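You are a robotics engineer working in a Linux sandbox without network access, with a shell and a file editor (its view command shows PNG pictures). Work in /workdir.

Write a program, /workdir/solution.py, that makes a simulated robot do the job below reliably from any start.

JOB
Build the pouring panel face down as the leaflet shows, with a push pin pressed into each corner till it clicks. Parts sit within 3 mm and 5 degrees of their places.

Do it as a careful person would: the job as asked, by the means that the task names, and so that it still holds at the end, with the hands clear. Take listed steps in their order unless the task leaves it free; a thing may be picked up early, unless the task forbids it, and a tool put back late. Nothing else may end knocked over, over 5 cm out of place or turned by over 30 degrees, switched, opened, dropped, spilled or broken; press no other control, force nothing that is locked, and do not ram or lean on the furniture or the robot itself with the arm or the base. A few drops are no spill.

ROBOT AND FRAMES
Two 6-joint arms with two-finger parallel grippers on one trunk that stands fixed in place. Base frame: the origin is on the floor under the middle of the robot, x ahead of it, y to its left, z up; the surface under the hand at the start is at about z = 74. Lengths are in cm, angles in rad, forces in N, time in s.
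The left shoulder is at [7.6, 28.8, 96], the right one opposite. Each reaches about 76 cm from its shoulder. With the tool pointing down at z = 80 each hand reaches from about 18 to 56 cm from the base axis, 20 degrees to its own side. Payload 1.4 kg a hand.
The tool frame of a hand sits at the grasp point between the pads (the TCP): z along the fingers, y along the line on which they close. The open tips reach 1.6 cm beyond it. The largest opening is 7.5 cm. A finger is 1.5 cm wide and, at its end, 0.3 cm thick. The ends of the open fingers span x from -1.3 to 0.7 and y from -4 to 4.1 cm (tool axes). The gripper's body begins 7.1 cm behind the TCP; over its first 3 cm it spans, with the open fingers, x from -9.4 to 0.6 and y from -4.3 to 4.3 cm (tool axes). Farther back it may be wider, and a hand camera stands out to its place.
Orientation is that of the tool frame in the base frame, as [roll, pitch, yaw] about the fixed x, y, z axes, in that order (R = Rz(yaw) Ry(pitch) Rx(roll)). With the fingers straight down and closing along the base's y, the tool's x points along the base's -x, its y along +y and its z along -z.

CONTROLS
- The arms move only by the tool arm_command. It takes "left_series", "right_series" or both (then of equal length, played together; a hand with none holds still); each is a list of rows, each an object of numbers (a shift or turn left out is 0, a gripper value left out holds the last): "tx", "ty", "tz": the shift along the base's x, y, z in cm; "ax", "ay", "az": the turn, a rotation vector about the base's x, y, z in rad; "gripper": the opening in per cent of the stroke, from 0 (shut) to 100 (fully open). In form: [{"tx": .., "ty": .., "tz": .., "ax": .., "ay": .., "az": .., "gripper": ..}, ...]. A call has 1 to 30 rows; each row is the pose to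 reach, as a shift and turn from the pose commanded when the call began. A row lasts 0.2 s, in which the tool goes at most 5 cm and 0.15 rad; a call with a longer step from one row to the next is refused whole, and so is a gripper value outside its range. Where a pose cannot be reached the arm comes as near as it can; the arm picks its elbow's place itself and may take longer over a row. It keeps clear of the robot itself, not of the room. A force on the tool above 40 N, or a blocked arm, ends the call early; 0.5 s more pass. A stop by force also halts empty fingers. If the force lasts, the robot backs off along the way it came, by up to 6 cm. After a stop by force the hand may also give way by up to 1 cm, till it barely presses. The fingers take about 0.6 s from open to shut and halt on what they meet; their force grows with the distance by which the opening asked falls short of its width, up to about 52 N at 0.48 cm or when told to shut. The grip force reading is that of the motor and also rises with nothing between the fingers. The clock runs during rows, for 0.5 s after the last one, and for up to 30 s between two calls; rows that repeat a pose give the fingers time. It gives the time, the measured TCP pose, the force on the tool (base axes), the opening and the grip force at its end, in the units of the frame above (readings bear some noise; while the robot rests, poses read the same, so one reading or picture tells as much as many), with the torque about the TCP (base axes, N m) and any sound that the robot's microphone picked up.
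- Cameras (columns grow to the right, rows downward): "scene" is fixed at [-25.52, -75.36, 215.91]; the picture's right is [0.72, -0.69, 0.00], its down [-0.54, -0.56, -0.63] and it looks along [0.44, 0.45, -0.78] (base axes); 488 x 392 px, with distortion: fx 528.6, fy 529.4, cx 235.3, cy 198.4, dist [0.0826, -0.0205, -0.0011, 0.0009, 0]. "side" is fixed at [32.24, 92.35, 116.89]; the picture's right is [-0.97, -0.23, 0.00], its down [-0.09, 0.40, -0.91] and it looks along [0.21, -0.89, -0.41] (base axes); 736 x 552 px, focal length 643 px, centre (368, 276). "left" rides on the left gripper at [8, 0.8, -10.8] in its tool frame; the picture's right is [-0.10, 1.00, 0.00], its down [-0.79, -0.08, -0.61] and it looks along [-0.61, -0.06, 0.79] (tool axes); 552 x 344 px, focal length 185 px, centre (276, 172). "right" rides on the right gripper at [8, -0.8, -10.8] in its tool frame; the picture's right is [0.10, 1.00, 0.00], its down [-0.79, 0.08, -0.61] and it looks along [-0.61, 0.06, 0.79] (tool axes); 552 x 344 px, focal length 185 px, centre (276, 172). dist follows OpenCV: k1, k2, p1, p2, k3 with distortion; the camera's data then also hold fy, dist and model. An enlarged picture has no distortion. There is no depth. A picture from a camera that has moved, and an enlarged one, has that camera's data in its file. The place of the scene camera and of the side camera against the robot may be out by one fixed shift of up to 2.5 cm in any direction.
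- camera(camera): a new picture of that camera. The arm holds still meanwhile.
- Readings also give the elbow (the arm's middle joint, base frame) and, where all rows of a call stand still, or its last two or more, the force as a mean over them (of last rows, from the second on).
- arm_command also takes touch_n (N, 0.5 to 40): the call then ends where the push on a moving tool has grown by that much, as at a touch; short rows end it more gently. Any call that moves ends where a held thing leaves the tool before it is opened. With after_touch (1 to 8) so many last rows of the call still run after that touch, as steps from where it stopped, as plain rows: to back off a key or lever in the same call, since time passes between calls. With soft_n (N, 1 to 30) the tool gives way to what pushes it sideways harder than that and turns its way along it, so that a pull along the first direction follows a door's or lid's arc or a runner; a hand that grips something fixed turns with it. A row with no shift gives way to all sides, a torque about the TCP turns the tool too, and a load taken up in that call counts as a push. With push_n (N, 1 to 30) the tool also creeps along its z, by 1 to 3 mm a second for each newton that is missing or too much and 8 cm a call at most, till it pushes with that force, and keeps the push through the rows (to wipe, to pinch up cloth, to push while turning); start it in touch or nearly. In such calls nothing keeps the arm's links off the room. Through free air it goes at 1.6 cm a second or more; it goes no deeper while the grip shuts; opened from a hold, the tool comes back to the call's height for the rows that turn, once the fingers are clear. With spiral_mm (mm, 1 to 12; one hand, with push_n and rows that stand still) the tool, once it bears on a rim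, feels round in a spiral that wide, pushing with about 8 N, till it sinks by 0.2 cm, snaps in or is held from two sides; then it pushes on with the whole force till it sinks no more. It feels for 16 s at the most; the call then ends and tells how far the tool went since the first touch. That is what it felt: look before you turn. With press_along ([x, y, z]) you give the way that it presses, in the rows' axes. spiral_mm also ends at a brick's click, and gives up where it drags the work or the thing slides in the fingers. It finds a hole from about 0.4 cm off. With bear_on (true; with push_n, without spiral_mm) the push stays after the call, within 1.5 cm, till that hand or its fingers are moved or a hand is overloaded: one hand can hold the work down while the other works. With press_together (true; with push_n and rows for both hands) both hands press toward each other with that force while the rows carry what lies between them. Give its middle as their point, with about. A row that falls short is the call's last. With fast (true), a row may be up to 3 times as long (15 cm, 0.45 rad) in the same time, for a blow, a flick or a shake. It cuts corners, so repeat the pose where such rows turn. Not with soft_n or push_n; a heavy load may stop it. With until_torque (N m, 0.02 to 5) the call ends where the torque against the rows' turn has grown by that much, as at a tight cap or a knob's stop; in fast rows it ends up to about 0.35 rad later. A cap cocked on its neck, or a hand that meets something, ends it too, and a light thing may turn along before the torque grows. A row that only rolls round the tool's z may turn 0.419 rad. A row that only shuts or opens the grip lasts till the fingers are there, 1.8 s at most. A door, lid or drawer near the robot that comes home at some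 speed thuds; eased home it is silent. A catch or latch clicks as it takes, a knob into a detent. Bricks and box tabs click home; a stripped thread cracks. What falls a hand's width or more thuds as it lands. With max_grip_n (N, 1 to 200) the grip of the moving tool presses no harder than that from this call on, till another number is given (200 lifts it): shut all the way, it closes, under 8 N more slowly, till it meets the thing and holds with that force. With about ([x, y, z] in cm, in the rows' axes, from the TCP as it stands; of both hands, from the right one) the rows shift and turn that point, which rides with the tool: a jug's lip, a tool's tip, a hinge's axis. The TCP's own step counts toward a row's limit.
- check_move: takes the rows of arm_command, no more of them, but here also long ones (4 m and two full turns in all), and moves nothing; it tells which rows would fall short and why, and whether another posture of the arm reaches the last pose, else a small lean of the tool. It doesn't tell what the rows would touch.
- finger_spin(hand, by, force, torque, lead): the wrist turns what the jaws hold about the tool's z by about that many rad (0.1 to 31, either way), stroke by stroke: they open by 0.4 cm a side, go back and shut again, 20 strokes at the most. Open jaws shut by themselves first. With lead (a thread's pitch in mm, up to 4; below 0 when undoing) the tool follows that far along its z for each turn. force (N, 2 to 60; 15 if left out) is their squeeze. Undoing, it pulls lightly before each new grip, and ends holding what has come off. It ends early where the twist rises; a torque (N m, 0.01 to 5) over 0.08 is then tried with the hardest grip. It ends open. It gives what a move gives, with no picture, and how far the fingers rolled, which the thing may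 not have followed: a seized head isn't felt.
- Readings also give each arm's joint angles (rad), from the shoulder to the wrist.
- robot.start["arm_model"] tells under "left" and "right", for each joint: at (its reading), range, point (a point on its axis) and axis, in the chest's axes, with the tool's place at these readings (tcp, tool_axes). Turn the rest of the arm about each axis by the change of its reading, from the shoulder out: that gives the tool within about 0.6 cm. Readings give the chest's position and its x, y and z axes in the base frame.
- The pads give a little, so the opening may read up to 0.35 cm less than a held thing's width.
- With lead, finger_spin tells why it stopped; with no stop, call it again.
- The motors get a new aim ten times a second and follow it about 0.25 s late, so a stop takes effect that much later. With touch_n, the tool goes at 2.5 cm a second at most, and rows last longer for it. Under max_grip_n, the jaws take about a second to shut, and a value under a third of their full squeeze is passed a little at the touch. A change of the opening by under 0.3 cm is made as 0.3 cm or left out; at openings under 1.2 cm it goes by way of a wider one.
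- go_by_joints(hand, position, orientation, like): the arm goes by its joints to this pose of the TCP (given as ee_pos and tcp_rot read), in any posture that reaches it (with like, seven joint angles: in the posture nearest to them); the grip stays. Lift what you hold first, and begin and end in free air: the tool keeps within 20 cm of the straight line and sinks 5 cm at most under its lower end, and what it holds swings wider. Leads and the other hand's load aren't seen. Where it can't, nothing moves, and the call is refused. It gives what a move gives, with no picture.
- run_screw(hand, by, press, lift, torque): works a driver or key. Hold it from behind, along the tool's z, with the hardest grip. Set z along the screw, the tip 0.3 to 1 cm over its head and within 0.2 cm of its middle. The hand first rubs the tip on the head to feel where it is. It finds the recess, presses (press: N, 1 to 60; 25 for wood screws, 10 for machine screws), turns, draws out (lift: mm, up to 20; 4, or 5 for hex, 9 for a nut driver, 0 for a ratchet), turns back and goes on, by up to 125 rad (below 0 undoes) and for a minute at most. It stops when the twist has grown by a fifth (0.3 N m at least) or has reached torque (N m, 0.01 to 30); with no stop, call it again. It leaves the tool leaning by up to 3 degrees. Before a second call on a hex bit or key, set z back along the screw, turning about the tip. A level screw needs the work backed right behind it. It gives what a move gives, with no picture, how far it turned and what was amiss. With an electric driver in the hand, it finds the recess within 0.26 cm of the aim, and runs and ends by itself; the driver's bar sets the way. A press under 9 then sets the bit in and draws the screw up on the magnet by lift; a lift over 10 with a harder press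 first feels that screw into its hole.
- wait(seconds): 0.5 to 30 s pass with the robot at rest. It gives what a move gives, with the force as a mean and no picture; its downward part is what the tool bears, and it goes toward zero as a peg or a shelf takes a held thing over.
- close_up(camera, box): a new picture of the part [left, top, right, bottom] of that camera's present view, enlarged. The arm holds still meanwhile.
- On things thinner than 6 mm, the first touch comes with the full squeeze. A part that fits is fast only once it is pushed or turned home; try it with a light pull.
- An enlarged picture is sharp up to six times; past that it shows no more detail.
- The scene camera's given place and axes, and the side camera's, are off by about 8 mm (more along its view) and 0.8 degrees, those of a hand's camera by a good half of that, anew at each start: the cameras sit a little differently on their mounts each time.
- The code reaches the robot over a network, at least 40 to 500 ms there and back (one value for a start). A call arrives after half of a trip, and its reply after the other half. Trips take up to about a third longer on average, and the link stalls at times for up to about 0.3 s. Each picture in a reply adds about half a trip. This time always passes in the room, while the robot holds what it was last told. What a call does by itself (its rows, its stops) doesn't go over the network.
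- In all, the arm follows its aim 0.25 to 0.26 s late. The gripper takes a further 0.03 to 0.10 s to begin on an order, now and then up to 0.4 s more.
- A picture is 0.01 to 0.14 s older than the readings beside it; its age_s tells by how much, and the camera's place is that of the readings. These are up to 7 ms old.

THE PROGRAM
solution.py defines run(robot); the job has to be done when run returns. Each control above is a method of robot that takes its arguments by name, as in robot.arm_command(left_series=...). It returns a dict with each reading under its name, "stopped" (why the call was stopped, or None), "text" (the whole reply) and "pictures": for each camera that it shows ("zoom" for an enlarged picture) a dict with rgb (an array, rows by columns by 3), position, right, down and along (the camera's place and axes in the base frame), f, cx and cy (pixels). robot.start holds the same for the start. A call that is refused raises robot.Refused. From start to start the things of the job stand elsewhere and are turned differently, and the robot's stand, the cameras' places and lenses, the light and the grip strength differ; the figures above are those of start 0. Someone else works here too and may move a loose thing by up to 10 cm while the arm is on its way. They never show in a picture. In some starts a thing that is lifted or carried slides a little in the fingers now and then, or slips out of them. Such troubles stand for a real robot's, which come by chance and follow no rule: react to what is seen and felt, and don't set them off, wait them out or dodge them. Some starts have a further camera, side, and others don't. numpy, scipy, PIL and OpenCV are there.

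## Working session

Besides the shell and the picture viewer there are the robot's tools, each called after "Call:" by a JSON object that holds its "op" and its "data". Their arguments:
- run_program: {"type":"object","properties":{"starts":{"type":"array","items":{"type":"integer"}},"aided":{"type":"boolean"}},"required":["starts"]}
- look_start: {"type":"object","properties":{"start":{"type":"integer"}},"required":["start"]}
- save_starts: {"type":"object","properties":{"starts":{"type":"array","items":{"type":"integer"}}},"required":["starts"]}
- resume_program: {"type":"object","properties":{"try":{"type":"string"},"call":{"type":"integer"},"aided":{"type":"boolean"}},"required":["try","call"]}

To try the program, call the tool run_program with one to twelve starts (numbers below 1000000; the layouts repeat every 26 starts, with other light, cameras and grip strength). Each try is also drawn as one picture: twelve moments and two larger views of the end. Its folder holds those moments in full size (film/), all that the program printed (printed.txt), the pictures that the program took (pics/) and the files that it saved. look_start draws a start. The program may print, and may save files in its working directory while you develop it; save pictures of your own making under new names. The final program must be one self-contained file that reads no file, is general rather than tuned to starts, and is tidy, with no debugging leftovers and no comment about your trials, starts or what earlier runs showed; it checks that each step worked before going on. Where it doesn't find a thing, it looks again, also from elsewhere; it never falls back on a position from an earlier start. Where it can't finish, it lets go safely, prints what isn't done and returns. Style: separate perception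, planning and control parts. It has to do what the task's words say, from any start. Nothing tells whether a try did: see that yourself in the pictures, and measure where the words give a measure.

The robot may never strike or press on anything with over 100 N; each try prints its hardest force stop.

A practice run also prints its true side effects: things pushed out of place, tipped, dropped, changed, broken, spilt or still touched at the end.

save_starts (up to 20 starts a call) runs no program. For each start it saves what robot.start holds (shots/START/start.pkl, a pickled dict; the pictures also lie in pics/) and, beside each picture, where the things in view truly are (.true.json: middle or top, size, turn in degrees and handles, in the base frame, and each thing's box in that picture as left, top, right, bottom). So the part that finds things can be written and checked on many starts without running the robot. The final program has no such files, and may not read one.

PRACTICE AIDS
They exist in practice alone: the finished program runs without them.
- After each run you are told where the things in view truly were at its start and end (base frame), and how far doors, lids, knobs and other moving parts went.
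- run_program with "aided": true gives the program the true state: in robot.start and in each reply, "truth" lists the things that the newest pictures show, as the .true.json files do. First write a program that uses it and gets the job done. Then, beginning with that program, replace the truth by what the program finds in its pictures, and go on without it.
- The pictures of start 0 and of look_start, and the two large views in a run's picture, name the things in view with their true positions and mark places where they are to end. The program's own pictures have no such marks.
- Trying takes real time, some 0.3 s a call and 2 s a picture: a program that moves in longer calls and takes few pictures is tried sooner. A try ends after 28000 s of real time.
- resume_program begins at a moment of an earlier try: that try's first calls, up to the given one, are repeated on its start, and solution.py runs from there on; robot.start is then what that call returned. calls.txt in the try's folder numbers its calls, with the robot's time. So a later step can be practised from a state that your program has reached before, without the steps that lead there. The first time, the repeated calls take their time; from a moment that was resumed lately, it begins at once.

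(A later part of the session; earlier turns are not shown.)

```bash
cd /workdir; wc -l src/*.py; cat src/a_base.py src/b_shapes.py
```

```text
  129 src/a_base.py
  337 src/b_shapes.py
  289 src/c_fit.py
  194 src/d_find.py
  162 src/e_kinematics.py
  297 src/f_plan.py
  188 src/g_control.py
  151 src/h_survey.py
  224 src/i_skills.py
   78 src/j_job.py
 2049 total
"""Builds the pouring panel: long bars, short bars, corner blocks, push pins.

Geometry     poses and the shapes of the parts
Perception   finds parts and fits their edges in the pictures
Kinematics   the arms, and what their readings leave out
Planning     grasps, free places and clear paths
Control      moves, grips and presses
Job          the steps of the leaflet, each checked before the next

Lengths are in cm, angles in rad, forces in N; poses are 4 x 4 matrices, or stacks of them.
"""
import collections
import functools
import itertools

import cv2
import numpy as np
from scipy.linalg import eigh
from scipy.optimize import least_squares
from scipy.spatial import ConvexHull
from scipy.spatial.transform import Rotation


class Trouble(Exception):
    """A step did not go as planned."""


# ================================================================= geometry

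UP = np.array([0.0, 0.0, 1.0])
DEG = np.pi / 180


def rot_about(axis, angle):
    a, b = (axis + 1) % 3, (axis + 2) % 3
    rot = np.zeros(np.shape(angle) + (3, 3))
    rot[..., axis, axis] = 1
    rot[..., a, a] = rot[..., b, b] = np.cos(angle)
    rot[..., b, a] = np.sin(angle)
    rot[..., a, b] = -rot[..., b, a]
    return rot


rot_x, rot_y, rot_z = (functools.partial(rot_about, axis) for axis in range(3))


def rot_of(vector):
    return cv2.Rodrigues(np.array(vector, float))[0]


def vector_of(rot):
    return Rotation.from_matrix(rot.reshape(-1, 3, 3)).as_rotvec().reshape(rot.shape[:-1])


def make_pose(rot=np.eye(3), at=(0, 0, 0)):
    pose = np.zeros(np.broadcast_shapes(rot.shape[:-2], np.shape(at)[:-1]) + (4, 4))
    pose[..., :3, :3], pose[..., :3, 3], pose[..., 3, 3] = rot, at, 1
    return pose


def flat_pose(x, y, z, yaw=0.0):
    return make_pose(rot_z(yaw), np.stack(np.broadcast_arrays(x, y, z), -1))


def inverse(pose):
    rot = pose[..., :3, :3].swapaxes(-1, -2)
    return make_pose(rot, -(rot @ pose[..., :3, 3:])[..., 0])


def carry(pose, points):
    at = pose[..., None, :3, 3] if pose.ndim > 2 and np.ndim(points) > 1 else pose[..., :3, 3]
    return np.asarray(points, float) @ pose[..., :3, :3].swapaxes(-1, -2) + at


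def shifted(pose, by):
    return make_pose(pose[..., :3, :3], pose[..., :3, 3] + by)


def raised(pose, by):
    return shifted(pose, np.multiply.outer(by, UP))


def nudged(pose, step):
    """The pose shifted by step[:3] and turned about its own origin by step[3:]."""
    return make_pose(rot_of(step[3:]) @ pose[..., :3, :3], pose[..., :3, 3] + step[:3])


def step_between(old, new):
    turn = vector_of(new[..., :3, :3] @ old[..., :3, :3].swapaxes(-1, -2))
    return np.concatenate([new[..., :3, 3] - old[..., :3, 3], turn], -1)


def yaw_of(pose):
    return np.arctan2(pose[..., 1, 0], pose[..., 0, 0])


def wrap(angle):
    return (angle + np.pi) % (2 * np.pi) - np.pi


def norm(vectors):
    return np.linalg.norm(vectors, axis=-1)


def unit(vectors):
    vectors = np.asarray(vectors, float)
    return vectors / np.maximum(norm(vectors), 1e-12)[..., None]


def angle_between(a, b):
    return np.arccos(np.clip((unit(a) * unit(b)).sum(-1), -1, 1))


def turn_onto(a, b):
    """The smallest rotation that takes direction a to direction b."""
    return rot_of(unit(np.cross(a, b)) * angle_between(a, b))


def rolled(pose, toward):
    """The pose turned about its own z till its y is as near as it can be to a direction."""
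    x, y, _ = toward @ pose[:3, :3]
    return pose @ make_pose(rot_z(np.arctan2(-x, y)))


def grid(*axes):
    """Every combination of the axes' values, as one flat array for each axis."""
    return [axis.ravel() for axis in np.meshgrid(*axes, indexing='ij')]



TABLE, MAT, WOOD, DOWEL, CHERRY, BLUE, STEEL, HAND, HOLE, CARD = range(10)


class Shape:
    """Convex solids, with the edges of them that a camera can see."""

    def __init__(self, name):
        self.name = name
        self.solids = []     # (face normals, face offsets, material, middle, radius)
        self.corners = []    # the solids' vertices
        self.lines = []      # (from, to)
        self.rings = []      # (middle, radius, is a hole); their axis is z
        self.cones = []      # (x, y, lower (radius, z), upper (radius, z))

    def solid(self, points, material):
        points = np.array(points, float)
        faces = np.unique(ConvexHull(points).equations.round(7), axis=0)
        middle = (points.min(0) + points.max(0)) / 2
        self.solids.append((faces[:, :3], -faces[:, 3], material, middle, norm(points - middle).max()))
        self.corners.append(points)

    def prism(self, outline, low, high, material):
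        self.solid([(x, y, z) for x, y in outline for z in (low, high)], material)
        for a, b in zip(outline, outline[1:] + outline[:1]):
            for line in (((*a, low), (*b, low)), ((*a, high), (*b, high)), ((*a, low), (*a, high))):
                self.lines.append(np.array(line, float))

    def box(self, x0, x1, y0, y1, low, high, material):
        self.prism([(x0, y0), (x1, y0), (x1, y1), (x0, y1)], low, high, material)

    def turned(self, x, y, profile, material):
        """A convex body of revolution; profile lists (radius, z)."""
        around = np.arange(20) * np.pi / 10
        self.solid([(x + r * np.cos(a), y + r * np.sin(a), z) for r, z in profile for a in around], material)
        self.cones += [(x, y, *pair) for pair in zip(profile, profile[1:])]

    def ring(self, x, y, z, radius, hole=False):
        self.rings.append((np.array([x, y, z], float), radius, hole))

    def edge_points(self, eye, spacing):
        """Points on the edges as seen from eye, their tangents, and which lie on a hole's rim."""
        lines = list(self.lines)
        for x, y, (r0, z0), (r1, z1) in self.cones:
            away = eye - (x, y, z0)
            cosine = (r0 + (r1 - r0) / (z1 - z0) * away[2]) / max(norm(away[:2]), 1e-6)
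            if abs(cosine) < 0.9:
                for a in np.arctan2(away[1], away[0]) + np.arccos(cosine) * np.array([1, -1]):
                    lines.append(np.array([(x + r * np.cos(a), y + r * np.sin(a), z) for r, z in ((r0, z0), (r1, z1))]))
        points, tangents, holes = [], [], []
        for a, b in lines:
            n = int(np.clip(round(norm(b - a) / spacing), 1, 150))
            points.append(a + np.outer((np.arange(n) + 0.5) / n, b - a))
            tangents.append(np.tile(unit(b - a), (n, 1)))
            holes.append(np.zeros(n, bool))
        for middle, radius, hole in self.rings:
            n = int(np.clip(2 * np.pi * radius / spacing, 10, 48))
            a = np.arange(n) * 2 * np.pi / n
            points.append(middle + radius * np.c_[np.cos(a), np.sin(a), 0 * a])
            tangents.append(np.c_[-np.sin(a), np.cos(a), 0 * a])
            holes.append(np.full(n, hole))
        return np.vstack(points), np.vstack(tangents), np.concatenate(holes)

    def cast(self, eye, rays, shrink=0.0):
        """Where rays from eye first meet the shape (in ray lengths), the material and the normal there."""
        first = np.full(len(rays), np.inf)
        material = np.zeros(len(rays), int)
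        normal = np.zeros((len(rays), 3))
        heading = unit(rays)
        for normals, offsets, stuff, middle, radius in self.solids:
            to_middle = middle - eye
            near = np.flatnonzero(to_middle @ to_middle - (heading @ to_middle) ** 2 < (radius + abs(shrink)) ** 2)
            if not len(near):
                continue
            slope = rays[near] @ normals.T + 1e-12
            reach = (offsets - shrink - normals @ eye) / slope
            entries = np.where(slope < 0, reach, -np.inf)
            entry = entries.max(1)
            hit = (entry < np.where(slope > 0, reach, np.inf).min(1)) & (entry > 0) & (entry < first[near])
            first[near[hit]] = entry[hit]
            material[near[hit]] = stuff
            normal[near[hit]] = normals[entries[hit].argmax(1)]
        return first, material, normal

    def distance(self, points):
        """How far points lie outside the shape; near its corners a little less than that."""
        return np.min([(points @ normals.T - offsets).max(1) for normals, offsets, *_ in self.solids], axis=0)

    def bounds(self):
        corners = np.vstack(self.corners)
        return corners.min(0), corners.max(0)

    def skin(self):
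        """Points all over the surface, closer together on small solids."""
        found = []
        for corners, (*_, radius) in zip(self.corners, self.solids):
            spacing = 0.45 if radius < 3 else 0.9
            points = [corners]
            for triangle in corners[ConvexHull(corners).simplices]:
                count = int(norm(triangle - np.roll(triangle, 1, 0)).max() / spacing * 2) + 2
                u, v = grid(*[np.linspace(0, 1, count)] * 2)
                points.append(np.c_[u, v, 1 - u - v][u + v < 1.001] @ triangle)
            points = np.vstack(points)
            points = points[np.unique(np.round(points / spacing), axis=0, return_index=True)[1]]
            found += [points, corners[:12]]
        return np.vstack(found)


TABLE_Z = 74.0
MAT_THICK = 0.3
PANEL_HALF = np.array([10.15, 12.7])
PANEL_THICK = 0.6
PANEL_Z = TABLE_Z + MAT_THICK + PANEL_THICK
BAR_HALF_WIDTH = 1.2
BAR_HEIGHT = 2.0
DOWELS = (PANEL_HALF - BAR_HALF_WIDTH) * [(1, 1), (-1, 1), (-1, -1), (1, -1)]
DOWEL_RADIUS = 0.49
DOWEL_HEIGHT = 2.5
HOLE_RADIUS = 0.54
BLOCK_HALF = 2.8
BLOCK_PLATE = 0.5
BLOCK_HEIGHT = 1.9
BLOCK_HOLE = np.array([-1.6, -1.6, BLOCK_HEIGHT])
NEEDLE = 1.2
PIN_HEIGHT = 3.09
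PIN_RADIUS = 1.29
PIN_HEAD = np.array([0, 0, 2.82])
PIN_SLOPE = 5.4 * DEG
FINGER_TIP = 1.52
FULL_GAP = 7.5


def panel_shape():
    """Origin: the middle of the upper face; y runs along the long sides."""
    shape = Shape('panel')
    shape.box(-PANEL_HALF[0], PANEL_HALF[0], -PANEL_HALF[1], PANEL_HALF[1], -PANEL_THICK, 0, WOOD)
    for x, y in DOWELS:
        shape.turned(x, y, [(DOWEL_RADIUS, 0), (DOWEL_RADIUS, DOWEL_HEIGHT - 0.2), (0.36, DOWEL_HEIGHT)], DOWEL)
        shape.ring(x, y, 0, DOWEL_RADIUS)
        shape.ring(x, y, DOWEL_HEIGHT, 0.26, hole=True)
    return shape


def mat_shape():
    shape = Shape('mat')
    shape.box(-13, 13, -15.5, 15.5, 0, MAT_THICK, MAT)
    return shape


def bar_shape(name, half, lap_below):
    """Origin: the middle of the underside; x runs along the bar."""
    shape = Shape(name)
    w, shoulder = BAR_HALF_WIDTH, half - 2 * BAR_HALF_WIDTH
    low, high = (0, BAR_HEIGHT / 2) if lap_below else (BAR_HEIGHT / 2, BAR_HEIGHT)
    shape.box(-half, half, -w, w, low, high, WOOD)
    shape.box(-shoulder, shoulder, -w, w, BAR_HEIGHT - high, BAR_HEIGHT - low, WOOD)
    for x in (w - half, half - w):
        shape.ring(x, 0, high, HOLE_RADIUS, hole=True)
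        shape.ring(x, 0, low, HOLE_RADIUS, hole=True)
    return shape


def block_shape():
    """Origin: under the middle of the plate, level with the foot's sole; the hole lies toward -x, -y."""
    shape = Shape('corner block')
    h, cut, inner = BLOCK_HALF, 1.2, -0.35
    shape.prism([(-h, -h), (h, -h), (h, cut), (cut, h), (-h, h)], BLOCK_HEIGHT - BLOCK_PLATE, BLOCK_HEIGHT, CHERRY)
    shape.prism([(inner, inner), (h, inner), (h, cut), (cut, h), (inner, h)], 0, BLOCK_HEIGHT - BLOCK_PLATE, CHERRY)
    shape.ring(*BLOCK_HOLE, HOLE_RADIUS, hole=True)
    shape.ring(*BLOCK_HOLE[:2], BLOCK_HEIGHT - BLOCK_PLATE, HOLE_RADIUS, hole=True)
    return shape


def pin_shape():
    """Origin: the root of the needle; z runs from there to the head."""
    shape = Shape('push pin')
    shape.turned(0, 0, [(PIN_RADIUS, 0), (PIN_RADIUS, 0.16), (1.21, 0.34), (0.75, 0.75)], BLUE)
    shape.turned(0, 0, [(0.75, 0.75), (0.65, 2.4)], BLUE)
    shape.turned(0, 0, [(0.65, 2.4), (1.01, 2.65), (1.01, 2.99), (0.89, PIN_HEIGHT)], BLUE)
    shape.turned(0, 0, [(0.09, -NEEDLE), (0.09, 0)], STEEL)
    for radius, z in ((PIN_RADIUS, 0), (PIN_RADIUS, 0.16), (1.01, 2.65), (1.01, 2.99), (0.89, PIN_HEIGHT)):
        shape.ring(0, 0, z, radius)
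    return shape


def rack_shape():
    shape = Shape('rack')
    shape.box(-11, 11, -1.8, 1.8, 0, 1.6, WOOD)
    return shape


def leaflet_shape():
    """Origin: the middle of the front foot; the board leans back along x."""
    shape = Shape('leaflet')
    shape.solid([(x, y, z) for x, z in ((0, 0), (15.2, 26.4), (18.5, 0)) for y in (-21, 21)], CARD)
    board = np.array([(0, -21, 0), (0, 21, 0), (15.2, 21, 26.4), (15.2, -21, 26.4)])
    shape.lines += zip(board, np.roll(board, 1, 0))
    return shape


def block_of(name, *limits):
    shape = Shape(name)
    shape.box(*limits, HAND)
    return shape


def stand_shape():
    """The robot's own stand and the feet of its arms, in the base frame."""
    shape = block_of('stand', -20, 15.5, -45, 45, 81, 90)
    for y in (-30, 30):
        shape.turned(6, y, [(6, 90), (6, 101)], HAND)
    return shape


@functools.lru_cache(maxsize=None)
def hand_shape(gap, side):
    """The gripper and its camera in the tool frame; side is -1 for the left hand and 1 for the right."""
    shape = Shape('hand')
    tip = [(0.73, FINGER_TIP, 0.25), (-0.45, FINGER_TIP, 0.25), (0.73, -1.3, 0.65), (-3.1, -1.3, 0.65)]
    root = tip[2:] + [(0.73, -5.4, 2.4), (-9.2, -5.5, 2.4), (0.73, -7, 2.4), (-9.2, -7, 2.4)]
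    for outward, outline in itertools.product((-1, 1), (tip, root)):
        shape.solid([(x, outward * (gap / 2 + y), z) for x, z, thick in outline for y in (0, thick)], HAND)
    shape.solid(list(itertools.product((-9.4, 0.7), (-4.3, 4.3), (-9.2, -6.4))), HAND)
    shape.solid(list(itertools.product((-7.3, -1.5), (-2.9, 2.9), (-14.3, -9.2))), HAND)
    shape.solid(list(itertools.product((7.7, 10.3), np.array([-1.4, 1.4]) - 0.8 * side, (-13.6, -10.9))), HAND)
    return shape


PANEL = panel_shape()
MAT_SHAPE = mat_shape()
LONG_BAR = bar_shape('long bar', PANEL_HALF[1], True)
SHORT_BAR = bar_shape('short bar', PANEL_HALF[0], False)
BLOCK = block_shape()
PIN = pin_shape()
RACK = rack_shape()
LEAFLET = leaflet_shape()
STAND = stand_shape()
PARTS = {LONG_BAR: 2, SHORT_BAR: 2, BLOCK: 4, PIN: 4}


def lying_pin(x, y, level, yaw):
    """A pin on its side with its middle over x, y and its head toward yaw."""
    middle = flat_pose(x, y, level + PIN_RADIUS - 1.5 * PIN_SLOPE, yaw)
    return middle @ make_pose(rot_y(np.pi / 2 + PIN_SLOPE)) @ make_pose(at=(0, 0, -1.5))


class Body:
    """A shape at a pose."""

    def __init__(self, shape, pose=np.eye(4)):
        self.shape = shape
        self.base = None    # the body or hand that this one rides on
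        self.pose = pose

    @property
    def pose(self):
        return self.local if self.base is None else self.base.pose @ self.local

    @pose.setter
    def pose(self, pose):
        self.local = pose if self.base is None else inverse(self.base.pose) @ pose

    def ride_on(self, base):
        pose = self.pose
        self.base = base
        self.pose = pose

    @property
    def middle(self):
        return carry(self.pose, np.mean(self.shape.bounds, 0))

    def cast(self, eye, rays, shrink=0.0):
        pose = self.pose
        rot = pose[:3, :3]
        first, material, normal = self.shape.cast((eye - pose[:3, 3]) @ rot, rays @ rot, shrink)
        return first, material, normal @ rot.T

    def clearance(self, points, within):
        """How near the points come to the body, or within if none comes that near."""
        pose = self.pose
        local = (points - pose[:3, 3]) @ pose[:3, :3]
        low, high = self.shape.bounds
        local = local[((local > low - within) & (local < high + within)).all(1)]
        return min(within, self.shape.distance(local).min()) if len(local) else within

    def corners(self):
        return carry(self.pose, np.vstack(self.shape.corners))


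def cast_all(bodies, eye, rays, shrink=0.0):
    first = np.full(len(rays), np.inf)
    material = np.full(len(rays), TABLE)
    normal = np.tile(UP, (len(rays), 1))
    for body in bodies:
        reach, stuff, face = body.cast(eye, rays, shrink)
        nearer = reach < first
        first[nearer], material[nearer], normal[nearer] = reach[nearer], stuff[nearer], face[nearer]
    return first, material, normal


class Scene:
    """What is known to stand where."""

    def __init__(self):
        self.things = []
        self.guards = [Body(STAND)]     # spaces to keep out of
        self.panel = None
        self.extent = None              # points that are surely on the table
        self.last_seen = {}             # by shape: where a part went missing

    def without(self, *bodies):
        return [thing for thing in self.things if thing not in bodies]

    def parts(self, shape):
        return [thing for thing in self.things if thing.shape is shape]

    def loose(self, shape):
        return [part for part in self.parts(shape) if part.base is not self.panel]

    def assembly(self):
        return [self.panel] + [thing for thing in self.things if thing.base is self.panel]

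    def clearance(self, points, *ignored):
        """How near the points come to anything, up to 2 cm; the leaflet is given a wider berth."""
        gaps = [points[:, 2].min() - TABLE_Z]
        for body in self.guards + self.without(*ignored):
            berth = 1.0 if body.shape is LEAFLET else 0.0
            gaps.append(body.clearance(points, 2 + berth) - berth)
        return min(gaps)

    def level(self, places, *ignored):
        """The height of whatever is uppermost at each place."""
        eye = np.r_[np.mean(places, 0)[:2], 1e4]
        rays = np.c_[places[:, :2], np.full(len(places), TABLE_Z)] - eye
        return 1e4 + np.minimum(cast_all(self.without(*ignored), eye, rays)[0], 1) * rays[:, 2]
```

```bash
cd /workdir; cat src/e_kinematics.py src/f_plan.py
```

```text
# =============================================================== kinematics

SHOULDER_OUT, UPPER_ARM, FOREARM, FOREARM_OFFSET, WRIST = 2.0, 26.4, 24.5, 6.0, 7.4
WRIST_TO_TCP = np.array([4.4, 0.0, 16.63])
STIFFNESS = np.array([80, 80, 75, 10, 10, 10])     # of the motors, in N m / rad
LINK_MASSES = ((1, (0, 0, 13), 1.2), (2, (-5, 0, 12), 1.0), (3, (0, 0, 5), 0.45), (4, (0, 0, 3), 0.35),
               (5, (0, 0, 8), 0.7))

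# What the motors' readings leave out, each with its usual size and its spread.
ZERO, BASE, SAG, PLAY, MOUNT = slice(0, 6), slice(6, 12), slice(12, 16), 16, slice(17, 23)
ERROR_MEAN = np.r_[np.zeros(10), -DEG, 0, np.array([0.05, 0.05, 0.55, 1.1, 0.15]) * DEG, np.zeros(6)]
ERROR_SPREAD = np.r_[np.array([0.5, 0.6, 0.6, 3, 3, 3]) * DEG, 1.2, 0.8, 0.5, np.array([0.3, 0.6, 0.6]) * DEG,
                     np.array([0.03, 0.07, 0.12, 0.35, 0.03]) * DEG, 0.4, 0.4, 0.5, np.full(3, 0.4 * DEG)]


def read_pose(reply, name):
    return make_pose(Rotation.from_euler('xyz', reply[name + '_tcp_rot']).as_matrix(), reply[name + '_ee_pos'])


def tool_pose(at, yaw=0.0, lean=0.0):
    """Fingers down and the camera behind them, facing yaw; lean swings the fingers that way."""
    return make_pose(rot_z(yaw) @ rot_y(-lean) @ np.diag([-1.0, 1.0, -1.0]), at)


class Arm:
    """One arm: as its motors see it (frames, solve), and as it truly stands (links, tool, motors_for)."""

    def __init__(self, name, start):
        model = start['arm_model'][name]
        self.name = name
        self.side = -1 if name == 'left' else 1
        self.low, self.high = np.delete(model['range'], 2, axis=0).T
        self.root = np.array(start['chest position']) + [*model['point'][0][:2], model['point'][1][2]]
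        self.errors = ERROR_MEAN.copy()
        self.nominal_mount = inverse(read_pose(start, name)) @ picture_pose(start['pictures'][name])

    def frames(self, angles):
        q = np.moveaxis(angles, -1, 0)
        steps = (make_pose(rot_z(self.side * q[0]), self.root),
                 make_pose(rot_y(q[1]), (SHOULDER_OUT, 0, 0)),
                 make_pose(rot_y(q[2]), (0, 0, UPPER_ARM)),
                 make_pose(rot_y(q[3]), (-FOREARM_OFFSET, 0, FOREARM)),
                 make_pose(rot_x(self.side * (q[4] - np.pi / 2)), (0, 0, WRIST)),
                 make_pose(rot_z(self.side * q[5])),
                 make_pose(at=WRIST_TO_TCP))
        return list(itertools.accumulate(steps, np.matmul))

    def solve(self, pose):
        """The joint angles for a tool pose, elbow up; beyond its length the arm is stretched straight."""
        wrist = pose[..., :3, 3] - pose[..., :3, :3] @ WRIST_TO_TCP - self.root
        heading = np.arctan2(wrist[..., 1], wrist[..., 0])
        local = rot_z(-heading) @ pose[..., :3, :3]
        pitch = np.arctan2(local[..., 0, 2], local[..., 2, 2]) % (2 * np.pi)
        swing = -np.arcsin(np.clip(local[..., 1, 2], -1, 1))
        roll = yaw_of(rot_x(-swing) @ rot_y(-pitch) @ local)
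        out = norm(wrist[..., :2]) - SHOULDER_OUT - WRIST * np.sin(pitch)
        up = wrist[..., 2] - WRIST * np.cos(pitch)
        forearm = np.hypot(FOREARM, FOREARM_OFFSET)
        cosine = np.clip((out ** 2 + up ** 2 - UPPER_ARM ** 2 - forearm ** 2) / (2 * UPPER_ARM * forearm), -1, 1)
        bend = np.arccos(cosine)
        shoulder = np.arctan2(out, up) - np.arctan2(forearm * np.sin(bend), UPPER_ARM + forearm * cosine)
        elbow = bend + np.arctan2(FOREARM_OFFSET, FOREARM)
        return np.stack([self.side * heading, shoulder, elbow, pitch - shoulder - elbow,
                         np.pi / 2 + self.side * swing, self.side * roll], -1)

    def bounded(self, q):
        """The nearest joint angles that keep off the stops and off a straight elbow."""
        return np.clip(q, np.maximum(self.low + 0.03, (-9, -9, 0.36, -9, -9, -9)), self.high - 0.03)

    def slack(self, q, errors):
        """How far the links stand from the motors' angles."""
        frames = self.frames(q)
        slack = errors[ZERO] + np.zeros_like(q)
        for joint, give in zip((1, 2, 3, 4), errors[SAG]):
            axis = frames[4][..., :3, 0] * self.side if joint == 4 else frames[0][..., :3, 1]
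            lever = sum(mass * (carry(frames[link], at) - frames[joint][..., :3, 3])
                        for link, at, mass in LINK_MASSES if link >= joint)
            slack[..., joint] += give * 0.098 * (lever[..., 0] * axis[..., 1] - lever[..., 1] * axis[..., 0])
        return slack

    def base_error(self, errors):
        return nudged(make_pose(at=self.root), errors[BASE]) @ make_pose(at=-self.root)

    def links(self, q, play=0.0, errors=None):
        """The true frames; play, from -1 to 1, tells on which side the first joint's gear bears."""
        errors = self.errors if errors is None else errors
        angles = q + self.slack(q, errors)
        angles[..., 0] -= play * errors[PLAY]
        base = self.base_error(errors)
        return [base @ frame for frame in self.frames(angles)]

    def tool(self, q, play=0.0):
        return self.links(q, play)[-1]

    def mount(self, errors=None):
        """The camera's pose in the tool frame."""
        return nudged(self.nominal_mount, (self.errors if errors is None else errors)[MOUNT])

    def motors_for(self, pose, rough=False):
        angles = self.solve(inverse(self.base_error(self.errors)) @ pose)
        q = angles - self.errors[ZERO]
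        return q if rough else angles - self.slack(q, self.errors)

    def slope(self, q, point):
        """How a point of the tool moves with each joint."""
        return (carry(self.frames(q + 1e-4 * np.eye(6))[-1], point) - carry(self.frames(q)[-1], point)) / 1e-4

    def lag_for(self, q, force, point):
        """How far the motors must aim beyond q for a point of the tool to push with that force."""
        return self.slope(q, point) @ force / 100 * (1 / STIFFNESS + np.r_[0, self.errors[SAG], 0])

    def steepest(self, pose, points):
        """The turn of one joint alone that takes the points 1 cm lower most steeply, and the way that they go."""
        slopes = np.array([self.slope(self.motors_for(pose), point) for point in points])
        mean = slopes.mean(0)
        joint = np.argmax(np.abs(mean[:, 2]) / (norm(mean) + norm(np.ptp(slopes, axis=0)) + 3))
        return -np.eye(6)[joint] / mean[joint, 2], -mean[joint] / mean[joint, 2]


class Calibration:
    """Learns an arm's errors from how its camera saw the panel; with anchored, the panel's place is known."""

    SIGHTING_DOUBT = spread(0.06, 0.002)

    def __init__(self, arm, panel, anchored):
        self.arm, self.panel = arm, panel
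        self.mean = np.r_[ERROR_MEAN, panel.pose[:2, 3], yaw_of(panel.pose)]
        self.spread = np.r_[ERROR_SPREAD, np.array([6, 6, 0.2]) * (1e-4 if anchored else 1)]
        self.state = np.zeros(len(self.mean))
        self.covariance = np.eye(len(self.mean))
        self.sightings = []

    def unpack(self, state):
        *errors, x, y, yaw = self.mean + self.spread * state
        return np.array(errors), flat_pose(x, y, PANEL_Z, yaw)

    def predict(self, state, q, play):
        errors, panel = self.unpack(state)
        return inverse(panel) @ self.arm.links(q, play, errors)[-1] @ self.arm.mount(errors)

    def doubt(self, q):
        """The covariance of the camera's pose against the panel at these joint angles."""
        trials = np.array([self.predict(self.state + step, q, 0.0) for step in 1e-3 * np.eye(len(self.state))])
        slope = step_between(self.panel.pose @ self.predict(self.state, q, 0.0), self.panel.pose @ trials) / 1e-3
        return np.einsum('a...i,ab,b...j->...ij', slope, self.covariance, slope, optimize=True)

    def add(self, q, play, camera, doubt):
        weight = np.linalg.cholesky(np.linalg.inv(doubt + self.SIGHTING_DOUBT))
        self.sightings.append((q, play, inverse(self.panel.pose) @ camera, weight))
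        qs, plays, seen, weights = map(np.array, zip(*self.sightings))

        def misses(state):
            steps = step_between(self.panel.pose @ self.predict(state, qs, plays), self.panel.pose @ seen)
            scaled = (steps[:, None] @ weights)[:, 0]
            return np.r_[(scaled / (1 + (scaled ** 2).sum(1, keepdims=True) / 100) ** 0.25).ravel(), state]

        best = least_squares(misses, self.state, method='lm', xtol=1e-3, ftol=1e-3)
        self.state, self.covariance = best.x, np.linalg.inv(best.jac.T @ best.jac)
        self.arm.errors, self.panel.pose = self.unpack(self.state)
        self.misfit = norm(best.fun[:6 * len(qs)].reshape(-1, 6))


# ================================================================= planning

def strain(arm, q):
    """How awkward each set of joint angles is; infinite where the arm can't take it."""
    low, high = np.maximum(arm.low, (-1.9, -0.6, 0.36, -9, -9, -9)), np.minimum(arm.high, (1.9, 9, 2.7, 9, 9, 9))
    room = np.minimum(q - low, high - q)
    return np.where(room.min(-1) > 0.06, (soft(room, 0.35, 0) ** 2).sum(-1), np.inf)


def outline(hand, gap=None):
    """Points all over the hand and its load, in the tool frame."""
    points = hand_shape(round(hand.gap if gap is None else gap, 1), hand.arm.side).skin
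    return points if hand.load is None else np.vstack([points, carry(hand.load.local, hand.load.shape.skin)])


def route(scene, hand, goal, gap=None):
    """Joint angles to pass through on a clear way to the goal, or None."""
    arm, points = hand.arm, outline(hand, gap)

    def room(tool):
        return scene.clearance(carry(tool, points), hand.load)

    def drawn_back(q, back, up):
        pose = arm.frames(q)[-1]
        return arm.bounded(arm.solve(shifted(pose, up * UP - back * unit((pose[:3, 3] - arm.root) * (1, 1, 0)))))

    def clear(path):
        tools = arm.tool(np.vstack([np.linspace(a, b, 60) for a, b in zip(path, path[1:])]))
        steps = step_between(tools[:-1], tools[1:])
        gone = np.r_[0, np.cumsum(norm(steps[:, :3]) + 15 * norm(steps[:, 3:]))]
        margins = np.minimum(1.3, np.minimum(first + 0.3 * gone, last + 0.3 * (gone[-1] - gone)) - 0.6)
        samples = np.random.default_rng(0).permutation(np.unique(gone // 1.5, return_index=True)[1])
        return all(room(tools[k]) > margins[k] for k in samples)

    first, last = room(arm.tool(hand.q)), room(arm.tool(goal))
    for back, up in ((0, 0), (0, 4), (0, 8), (6, 8), (-6, 10), (12, 12), (0, 18), (16, 18)):
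        path = [hand.q, drawn_back(hand.q, back, up), drawn_back(goal, back, up), goal] if up else [hand.q, goal]
        if clear(path):
            return path[1:]
    return None


class Lookouts:
    """Poses all over one arm's range from which its camera can look at the table."""

    def __init__(self, hand):
        self.hand = hand
        draw = functools.partial(np.random.default_rng(0).uniform, size=4000)
        heading, out = hand.arm.side * draw(-0.8, 1.3), draw(20, 56)
        at = np.c_[hand.arm.root[:2] + out[:, None] * np.c_[np.cos(heading), np.sin(heading)], draw(82, 110)]
        tools = tool_pose(at, heading + draw(-2, 2), draw(-38, 55) * DEG) @ make_pose(rot_x(draw(-0.25, 0.25)))
        q = hand.arm.solve(tools)
        self.q = q[strain(hand.arm, q) < 0.6]

    def sight(self, points):
        """How well each point is seen from each lookout, from 0 to 1."""
        lens = View(self.hand.lens, self.hand.camera())
        free = cv2.dilate(lens.cover(self.hand.in_view(lens.camera)), np.ones((13, 13))) == 0
        free[:8] = free[-8:] = free[:, :8] = free[:, -8:] = False
        cameras = self.hand.arm.tool(self.q) @ self.hand.arm.mount()
        local = carry(inverse(cameras), points)
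        pixels = local[..., :2] / np.maximum(local[..., 2:], 1e-3) * lens.focal + lens.centre
        column, row = np.moveaxis(np.clip(pixels, 0, lens.size - 1).astype(int), -1, 0)
        far = norm(local)
        steep = (cameras[:, None, 2, 3] - points[:, 2]) / far
        return free[row, column] * soft(steep, 0.42, 0.72) * soft(far, 75, 42)

    def best(self, scene, merit):
        """The best lookout that the arm has a clear way to: its index and that way."""
        points = outline(self.hand)
        for k in np.argsort(-merit)[:np.sum(merit > 0)]:
            if scene.clearance(carry(self.hand.arm.tool(self.q[k]), points), self.hand.load) > 1.5:
                path = route(scene, self.hand, self.q[k])
                if path is not None:
                    return k, path
        raise Trouble('there is no place to look from')


HOVER = 5.5
RELAY_COST = 2.5
PRESS_POINT = np.array([-0.1, 0, 0.42])
PRESS_FORCE = 26.0


class Grasp:
    """A tool pose in a part's frame, the opening to come with, and whether it will do for mounting the part."""

    def __init__(self, pose, opening, cost, final=True):
        self.pose, self.opening, self.cost, self.final = pose, opening, cost, final


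def pads_on(point, yaw, lean, depth):
    """The tool pose whose pads hold a point, with the lowest corner of their tips that far below it."""
    rot = tool_pose((0, 0, 0), yaw, lean)[:3, :3]
    tip, inward = rot @ (0.14, 0, FINGER_TIP), rot @ (-0.2, 0, -0.98)
    lowest = min((rot @ (x, 0, FINGER_TIP))[2] for x in (0.73, -0.45))
    return make_pose(rot, point - tip - inward * (lowest + depth - tip[2]) / inward[2])


def bar_grasps(shape):
    """To mount a bar it is held near one end, so that the camera sees that end's hole and its dowel."""
    hole = shape.bounds[1][0] - BAR_HALF_WIDTH
    return [Grasp(flat_pose(0, 0, 0, flip) @ pads_on((along - hole, 0, 1.0), 0, lean * DEG, 0.7), 4.2,
                  (lean - 8) ** 2 / 2500 + {6: 0.0, 7.5: 0.6}.get(along, 0.1), along < 8)
            for flip in (0, np.pi) for along in (4.5, 6, 7.5, hole) for lean in range(-25, 46, 10)]


def block_grasps():
    """The plate lies on the bars at the end, so the pads take it away from its hole and hardly reach below it."""
    return [Grasp(pads_on((0.55 * (1 - side % 2), 0.55 * (side % 2), 1.65), side * np.pi / 2, lean * DEG, 0.4),
                  FULL_GAP, (lean - 5) ** 2 / 2500) for side in range(4) for lean in range(-25, 46, 10)]


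def pin_grasps():
    """A lying pin is taken by its head, with the tool leaning so far that it can then hold the pin upright."""
    pin = lying_pin(0, 0, 0, 0)
    final = {(0, -38): 0.1, (0, -35): 0.0, (0, -30): 0.2, (180, 45): 12.0}
    ways = {(yaw, lean): (lean - 5) ** 2 / 5000 for yaw in (0, 180) for lean in range(-25, 46, 10)} | final
    return [Grasp(inverse(pin) @ pads_on(carry(pin, PIN_HEAD), yaw * DEG, lean * DEG, 0.75), 4.0, cost, (yaw, lean) in final)
            for (yaw, lean), cost in ways.items()]


GRASPS = {LONG_BAR: bar_grasps(LONG_BAR), SHORT_BAR: bar_grasps(SHORT_BAR), BLOCK: block_grasps(), PIN: pin_grasps()}
WIDTHS = {LONG_BAR: 2 * BAR_HALF_WIDTH, SHORT_BAR: 2 * BAR_HALF_WIDTH, BLOCK: 2 * BLOCK_HALF, PIN: 2.0}

# For each seat, in the panel's frame, the poses that are equally right there.
SEATS = {LONG_BAR: [flat_pose(x, 0, 0, np.array([-0.5, 0.5]) * np.pi) for x in DOWELS[:2, 0]],
         SHORT_BAR: [flat_pose(0, y, 0, np.array([0, np.pi])) for y in DOWELS[1:3, 1]],
         BLOCK: [flat_pose(*DOWELS[k], DOWEL_HEIGHT, np.array([np.pi + k * np.pi / 2])) @ make_pose(at=-BLOCK_HOLE)
                 for k in range(4)],
         PIN: [flat_pose(x, y, DOWEL_HEIGHT, np.arange(0, 360, 10) * DEG) for x, y in DOWELS]}


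def free_seats(scene, shape):
    taken = [part.local[:3, 3] for part in scene.parts(shape) if part.base is scene.panel]
    return [seat for seat in SEATS[shape] if all(norm(seat[0, :3, 3] - place) > 3 for place in taken)]


def backed(tool, by):
    """The tool pose drawn up by so much, within the plane of its pads."""
    across = tool[..., :3, 1]
    return shifted(tool, by * unit(UP - across * across[..., 2:]))


def effort(arm, tools):
    """The strain of working at each tool pose, and of coming to it from above."""
    return np.maximum(*(strain(arm, arm.motors_for(backed(tools, by), rough=True)) for by in (0, HOVER)))


def hand_fits(scene, arm, tool, opening, part):
    """Whether the open hand is clear there and on its way down; the tips may come down to a surface."""
    skin = hand_shape(opening, arm.side).skin
    tips = skin[:, 2] > -1.25
    return all(scene.clearance(carry(backed(tool, up), skin[~tips]), part) > 0.55
               and scene.clearance(carry(backed(tool, up + 0.55), skin[tips]), part) > 0.25 for up in (0, 1.5, 3.5))


def leeway(part):
    """Poses a little off a part's own, for which a grasp still takes it, and what they cost."""
    if part.shape is PIN:
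        roll, turn = grid((0, -6, 6, -12, 12), (0, -10, 10, -20, 20))
        about, rot = PIN_HEAD, rot_x(turn * DEG) @ rot_z(roll * DEG)
        cost, lift = np.abs(roll) / 10 + np.abs(turn) / 20, 0.02 * np.abs(roll)
    elif part.shape is BLOCK:
        turn = np.array([0, -8, 8, -15, 15])
        about, rot, cost, lift = np.zeros(3), rot_z(turn * DEG), np.abs(turn) / 12, 0 * turn
    else:
        roll = np.array([0, -6, 6, -12, 12])
        about, rot, cost, lift = UP, rot_x(roll * DEG), np.abs(roll) / 10, 0.035 * np.abs(roll)
    return raised(part.pose @ make_pose(rot, about) @ make_pose(at=-about), lift), cost


def relay_spots(scene, part):
    """Poses in which a part might be laid down: between the other things, where the table surely is."""
    x, y = grid(np.arange(20, 68, 3.5), np.arange(-50, 62, 3.5))
    places = np.c_[x, y, np.full(len(x), TABLE_Z)]
    places[:, 2] = scene.level(places, part)
    hull = ConvexHull(scene.extent).equations
    inside = (places[:, :2] @ hull[:, :2].T + hull[:, 2]).max(1) < -2.5
    flat = (places[:, 2] < TABLE_Z + 0.05) | (np.abs(places[:, 2] - scene.panel.pose[2, 3]) < 0.05)
    x, y, level = places[inside & flat].T
    spot, yaw = grid(np.arange(len(x)), np.arange(0, 360, 24) * DEG)
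    return level_pose(part.shape, x[spot], y[spot], level[spot], yaw)


def spot_is_free(scene, part, pose):
    """Whether a part would have level room all round at a pose."""
    around = np.arange(8) * np.pi / 4
    points = carry(pose, part.shape.skin[::9])[:, None] + 1.8 * np.c_[np.cos(around), np.sin(around), 0 * around]
    return np.ptp(scene.level(np.vstack(points), part)) < 0.1


Move = collections.namedtuple('Move', 'cost part hand grasp take put seat')


class Planner:
    """Finds the cheapest way for a part to a seat, laying it down to take it anew up to twice on the way."""

    def __init__(self, scene, hands):
        self.scene, self.hands = scene, hands
        self.failures = collections.Counter()     # by (hand, grasp)

    def plan(self, part, seats, relays=2):
        """The first move of that way, or None."""
        scene = self.scene
        pairs = [(hand, grasp) for hand in self.hands for grasp in GRASPS[part.shape]]
        starts, start_cost = leeway(part)
        held = part.base in self.hands
        if held:
            pairs.append((part.base, Grasp(inverse(part.local), pairs[0][1].opening, 0.0, self.can_mount(part))))
            starts, start_cost = starts[:1], start_cost[:1]
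        seats = np.vstack(seats)
        goals = scene.panel.pose @ seats
        poses = np.vstack([starts, goals] + [relay_spots(scene, part)] * (relays > 0))
        begin, end, spots = np.split(np.arange(len(poses)), np.cumsum([len(starts), len(goals)]))
        cost = np.array([effort(hand.arm, poses @ grasp.pose) + (grasp.cost + self.failures[hand, grasp]) / 2
                         for hand, grasp in pairs])
        cost[:, begin] += start_cost
        cost[:, end] += 0.1 * (PANEL_HALF[0] - (goals - scene.panel.pose)[:, 0, 3])
        cost[:, spots] += 0.004 * norm(poses[spots, :2, 3] - scene.panel.pose[:2, 3])
        cost[np.ix_([not grasp.final for _, grasp in pairs], end)] = np.inf
        if held:
            cost[:, 0] = np.r_[np.full(len(pairs) - 1, np.inf), 0]
        checked = {(len(pairs) - 1, 0)} if held else set()
        for _ in range(1500):
            total, chain = self.cheapest(cost, begin, end, spots, relays)
            if not np.isfinite(total):
                return None
            for pair, pose in [step for step in chain if step not in checked]:
                hand, grasp = pairs[pair]
                if pose >= len(starts) + len(goals) and not spot_is_free(scene, part, poses[pose]):
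                    cost[:, pose] = np.inf
                elif not hand_fits(scene, hand.arm, poses[pose] @ grasp.pose, grasp.opening, part):
                    cost[pair, pose] = np.inf
                else:
                    checked.add((pair, pose))
                    continue
                break
            else:
                (pair, first), (_, second) = chain[:2]
                hand, grasp = pairs[pair]
                seat = seats[second - len(starts)] if len(chain) == 2 else None
                return Move(total, part, hand, grasp, poses[first] @ grasp.pose, poses[second], seat)
        return None

    @staticmethod
    def can_mount(part):
        """Whether a part is held much as by one of the grasps for mounting it."""
        steps = step_between(inverse(part.local), np.array([grasp.pose for grasp in GRASPS[part.shape] if grasp.final]))
        return bool(np.any((norm(steps[:, :3]) < 1.6) & (norm(steps[:, 3:]) < 0.45)))

    @staticmethod
    def cheapest(cost, begin, end, spots, relays):
        """The cheapest chain of (pair, pose) through the table of costs, and its total."""
        arrive, leave, between = cost[:, begin].min(1), cost[:, end].min(1), cost[:, spots]
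        layers, totals = [], [arrive + leave]
        for _ in range(relays):
            laid = arrive[:, None] + between
            taken = laid.min(0) + RELAY_COST + between
            layers.append((laid, taken))
            arrive = taken.min(1)
            totals.append(arrive + leave)
        count, pair = np.unravel_index(np.argmin(totals), np.shape(totals))
        chain = [(pair, end[cost[pair, end].argmin()])]
        for laid, taken in reversed(layers[:count]):
            spot = taken[pair].argmin()
            chain.append((pair, spots[spot]))
            pair = laid[:, spot].argmin()
            chain.append((pair, spots[spot]))
        chain.append((pair, begin[cost[pair, begin].argmin()]))
        return np.min(totals), chain[::-1]

    def next_move(self, parts, seats):
        """The cheapest first move of any of these parts."""
        for relays in (0, 2):
            moves = [move for move in (self.plan(part, seats, relays) for part in parts) if move]
            if moves and (relays or min(move.cost for move in moves) < 2 * RELAY_COST):
                return min(moves, key=lambda move: move.cost)
        return None

    def press_pose(self, pin, busy):
        """The hand and the tool pose to press a standing pin home: pads on its head, tips over its flange."""
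        yaw, lean = grid(np.arange(0, 360, 10) * DEG, np.arange(0, 36, 5) * DEG)
        tools = tool_pose(pin.pose[:3, 3] + 1.85 * UP, yaw, lean) @ make_pose(at=-PRESS_POINT)
        options = []
        for hand in self.hands:
            costs = effort(hand.arm, tools) + lean + 0.7 * (hand is not busy)
            for k in np.flatnonzero(np.isfinite(costs)):
                q = hand.arm.motors_for(tools[k])
                lag = hand.arm.lag_for(q, -PRESS_FORCE * UP, PRESS_POINT)
                options.append((costs[k] + strain(hand.arm, q + lag) + 40 * lag[3:] @ lag[3:], hand, tools[k]))
        for cost, hand, tool in sorted(options, key=lambda option: option[0]):
            if np.isfinite(cost) and hand_fits(self.scene, hand.arm, tool, 4.0, pin):
                return hand, tool
        raise Trouble('no hand can press a pin')
```

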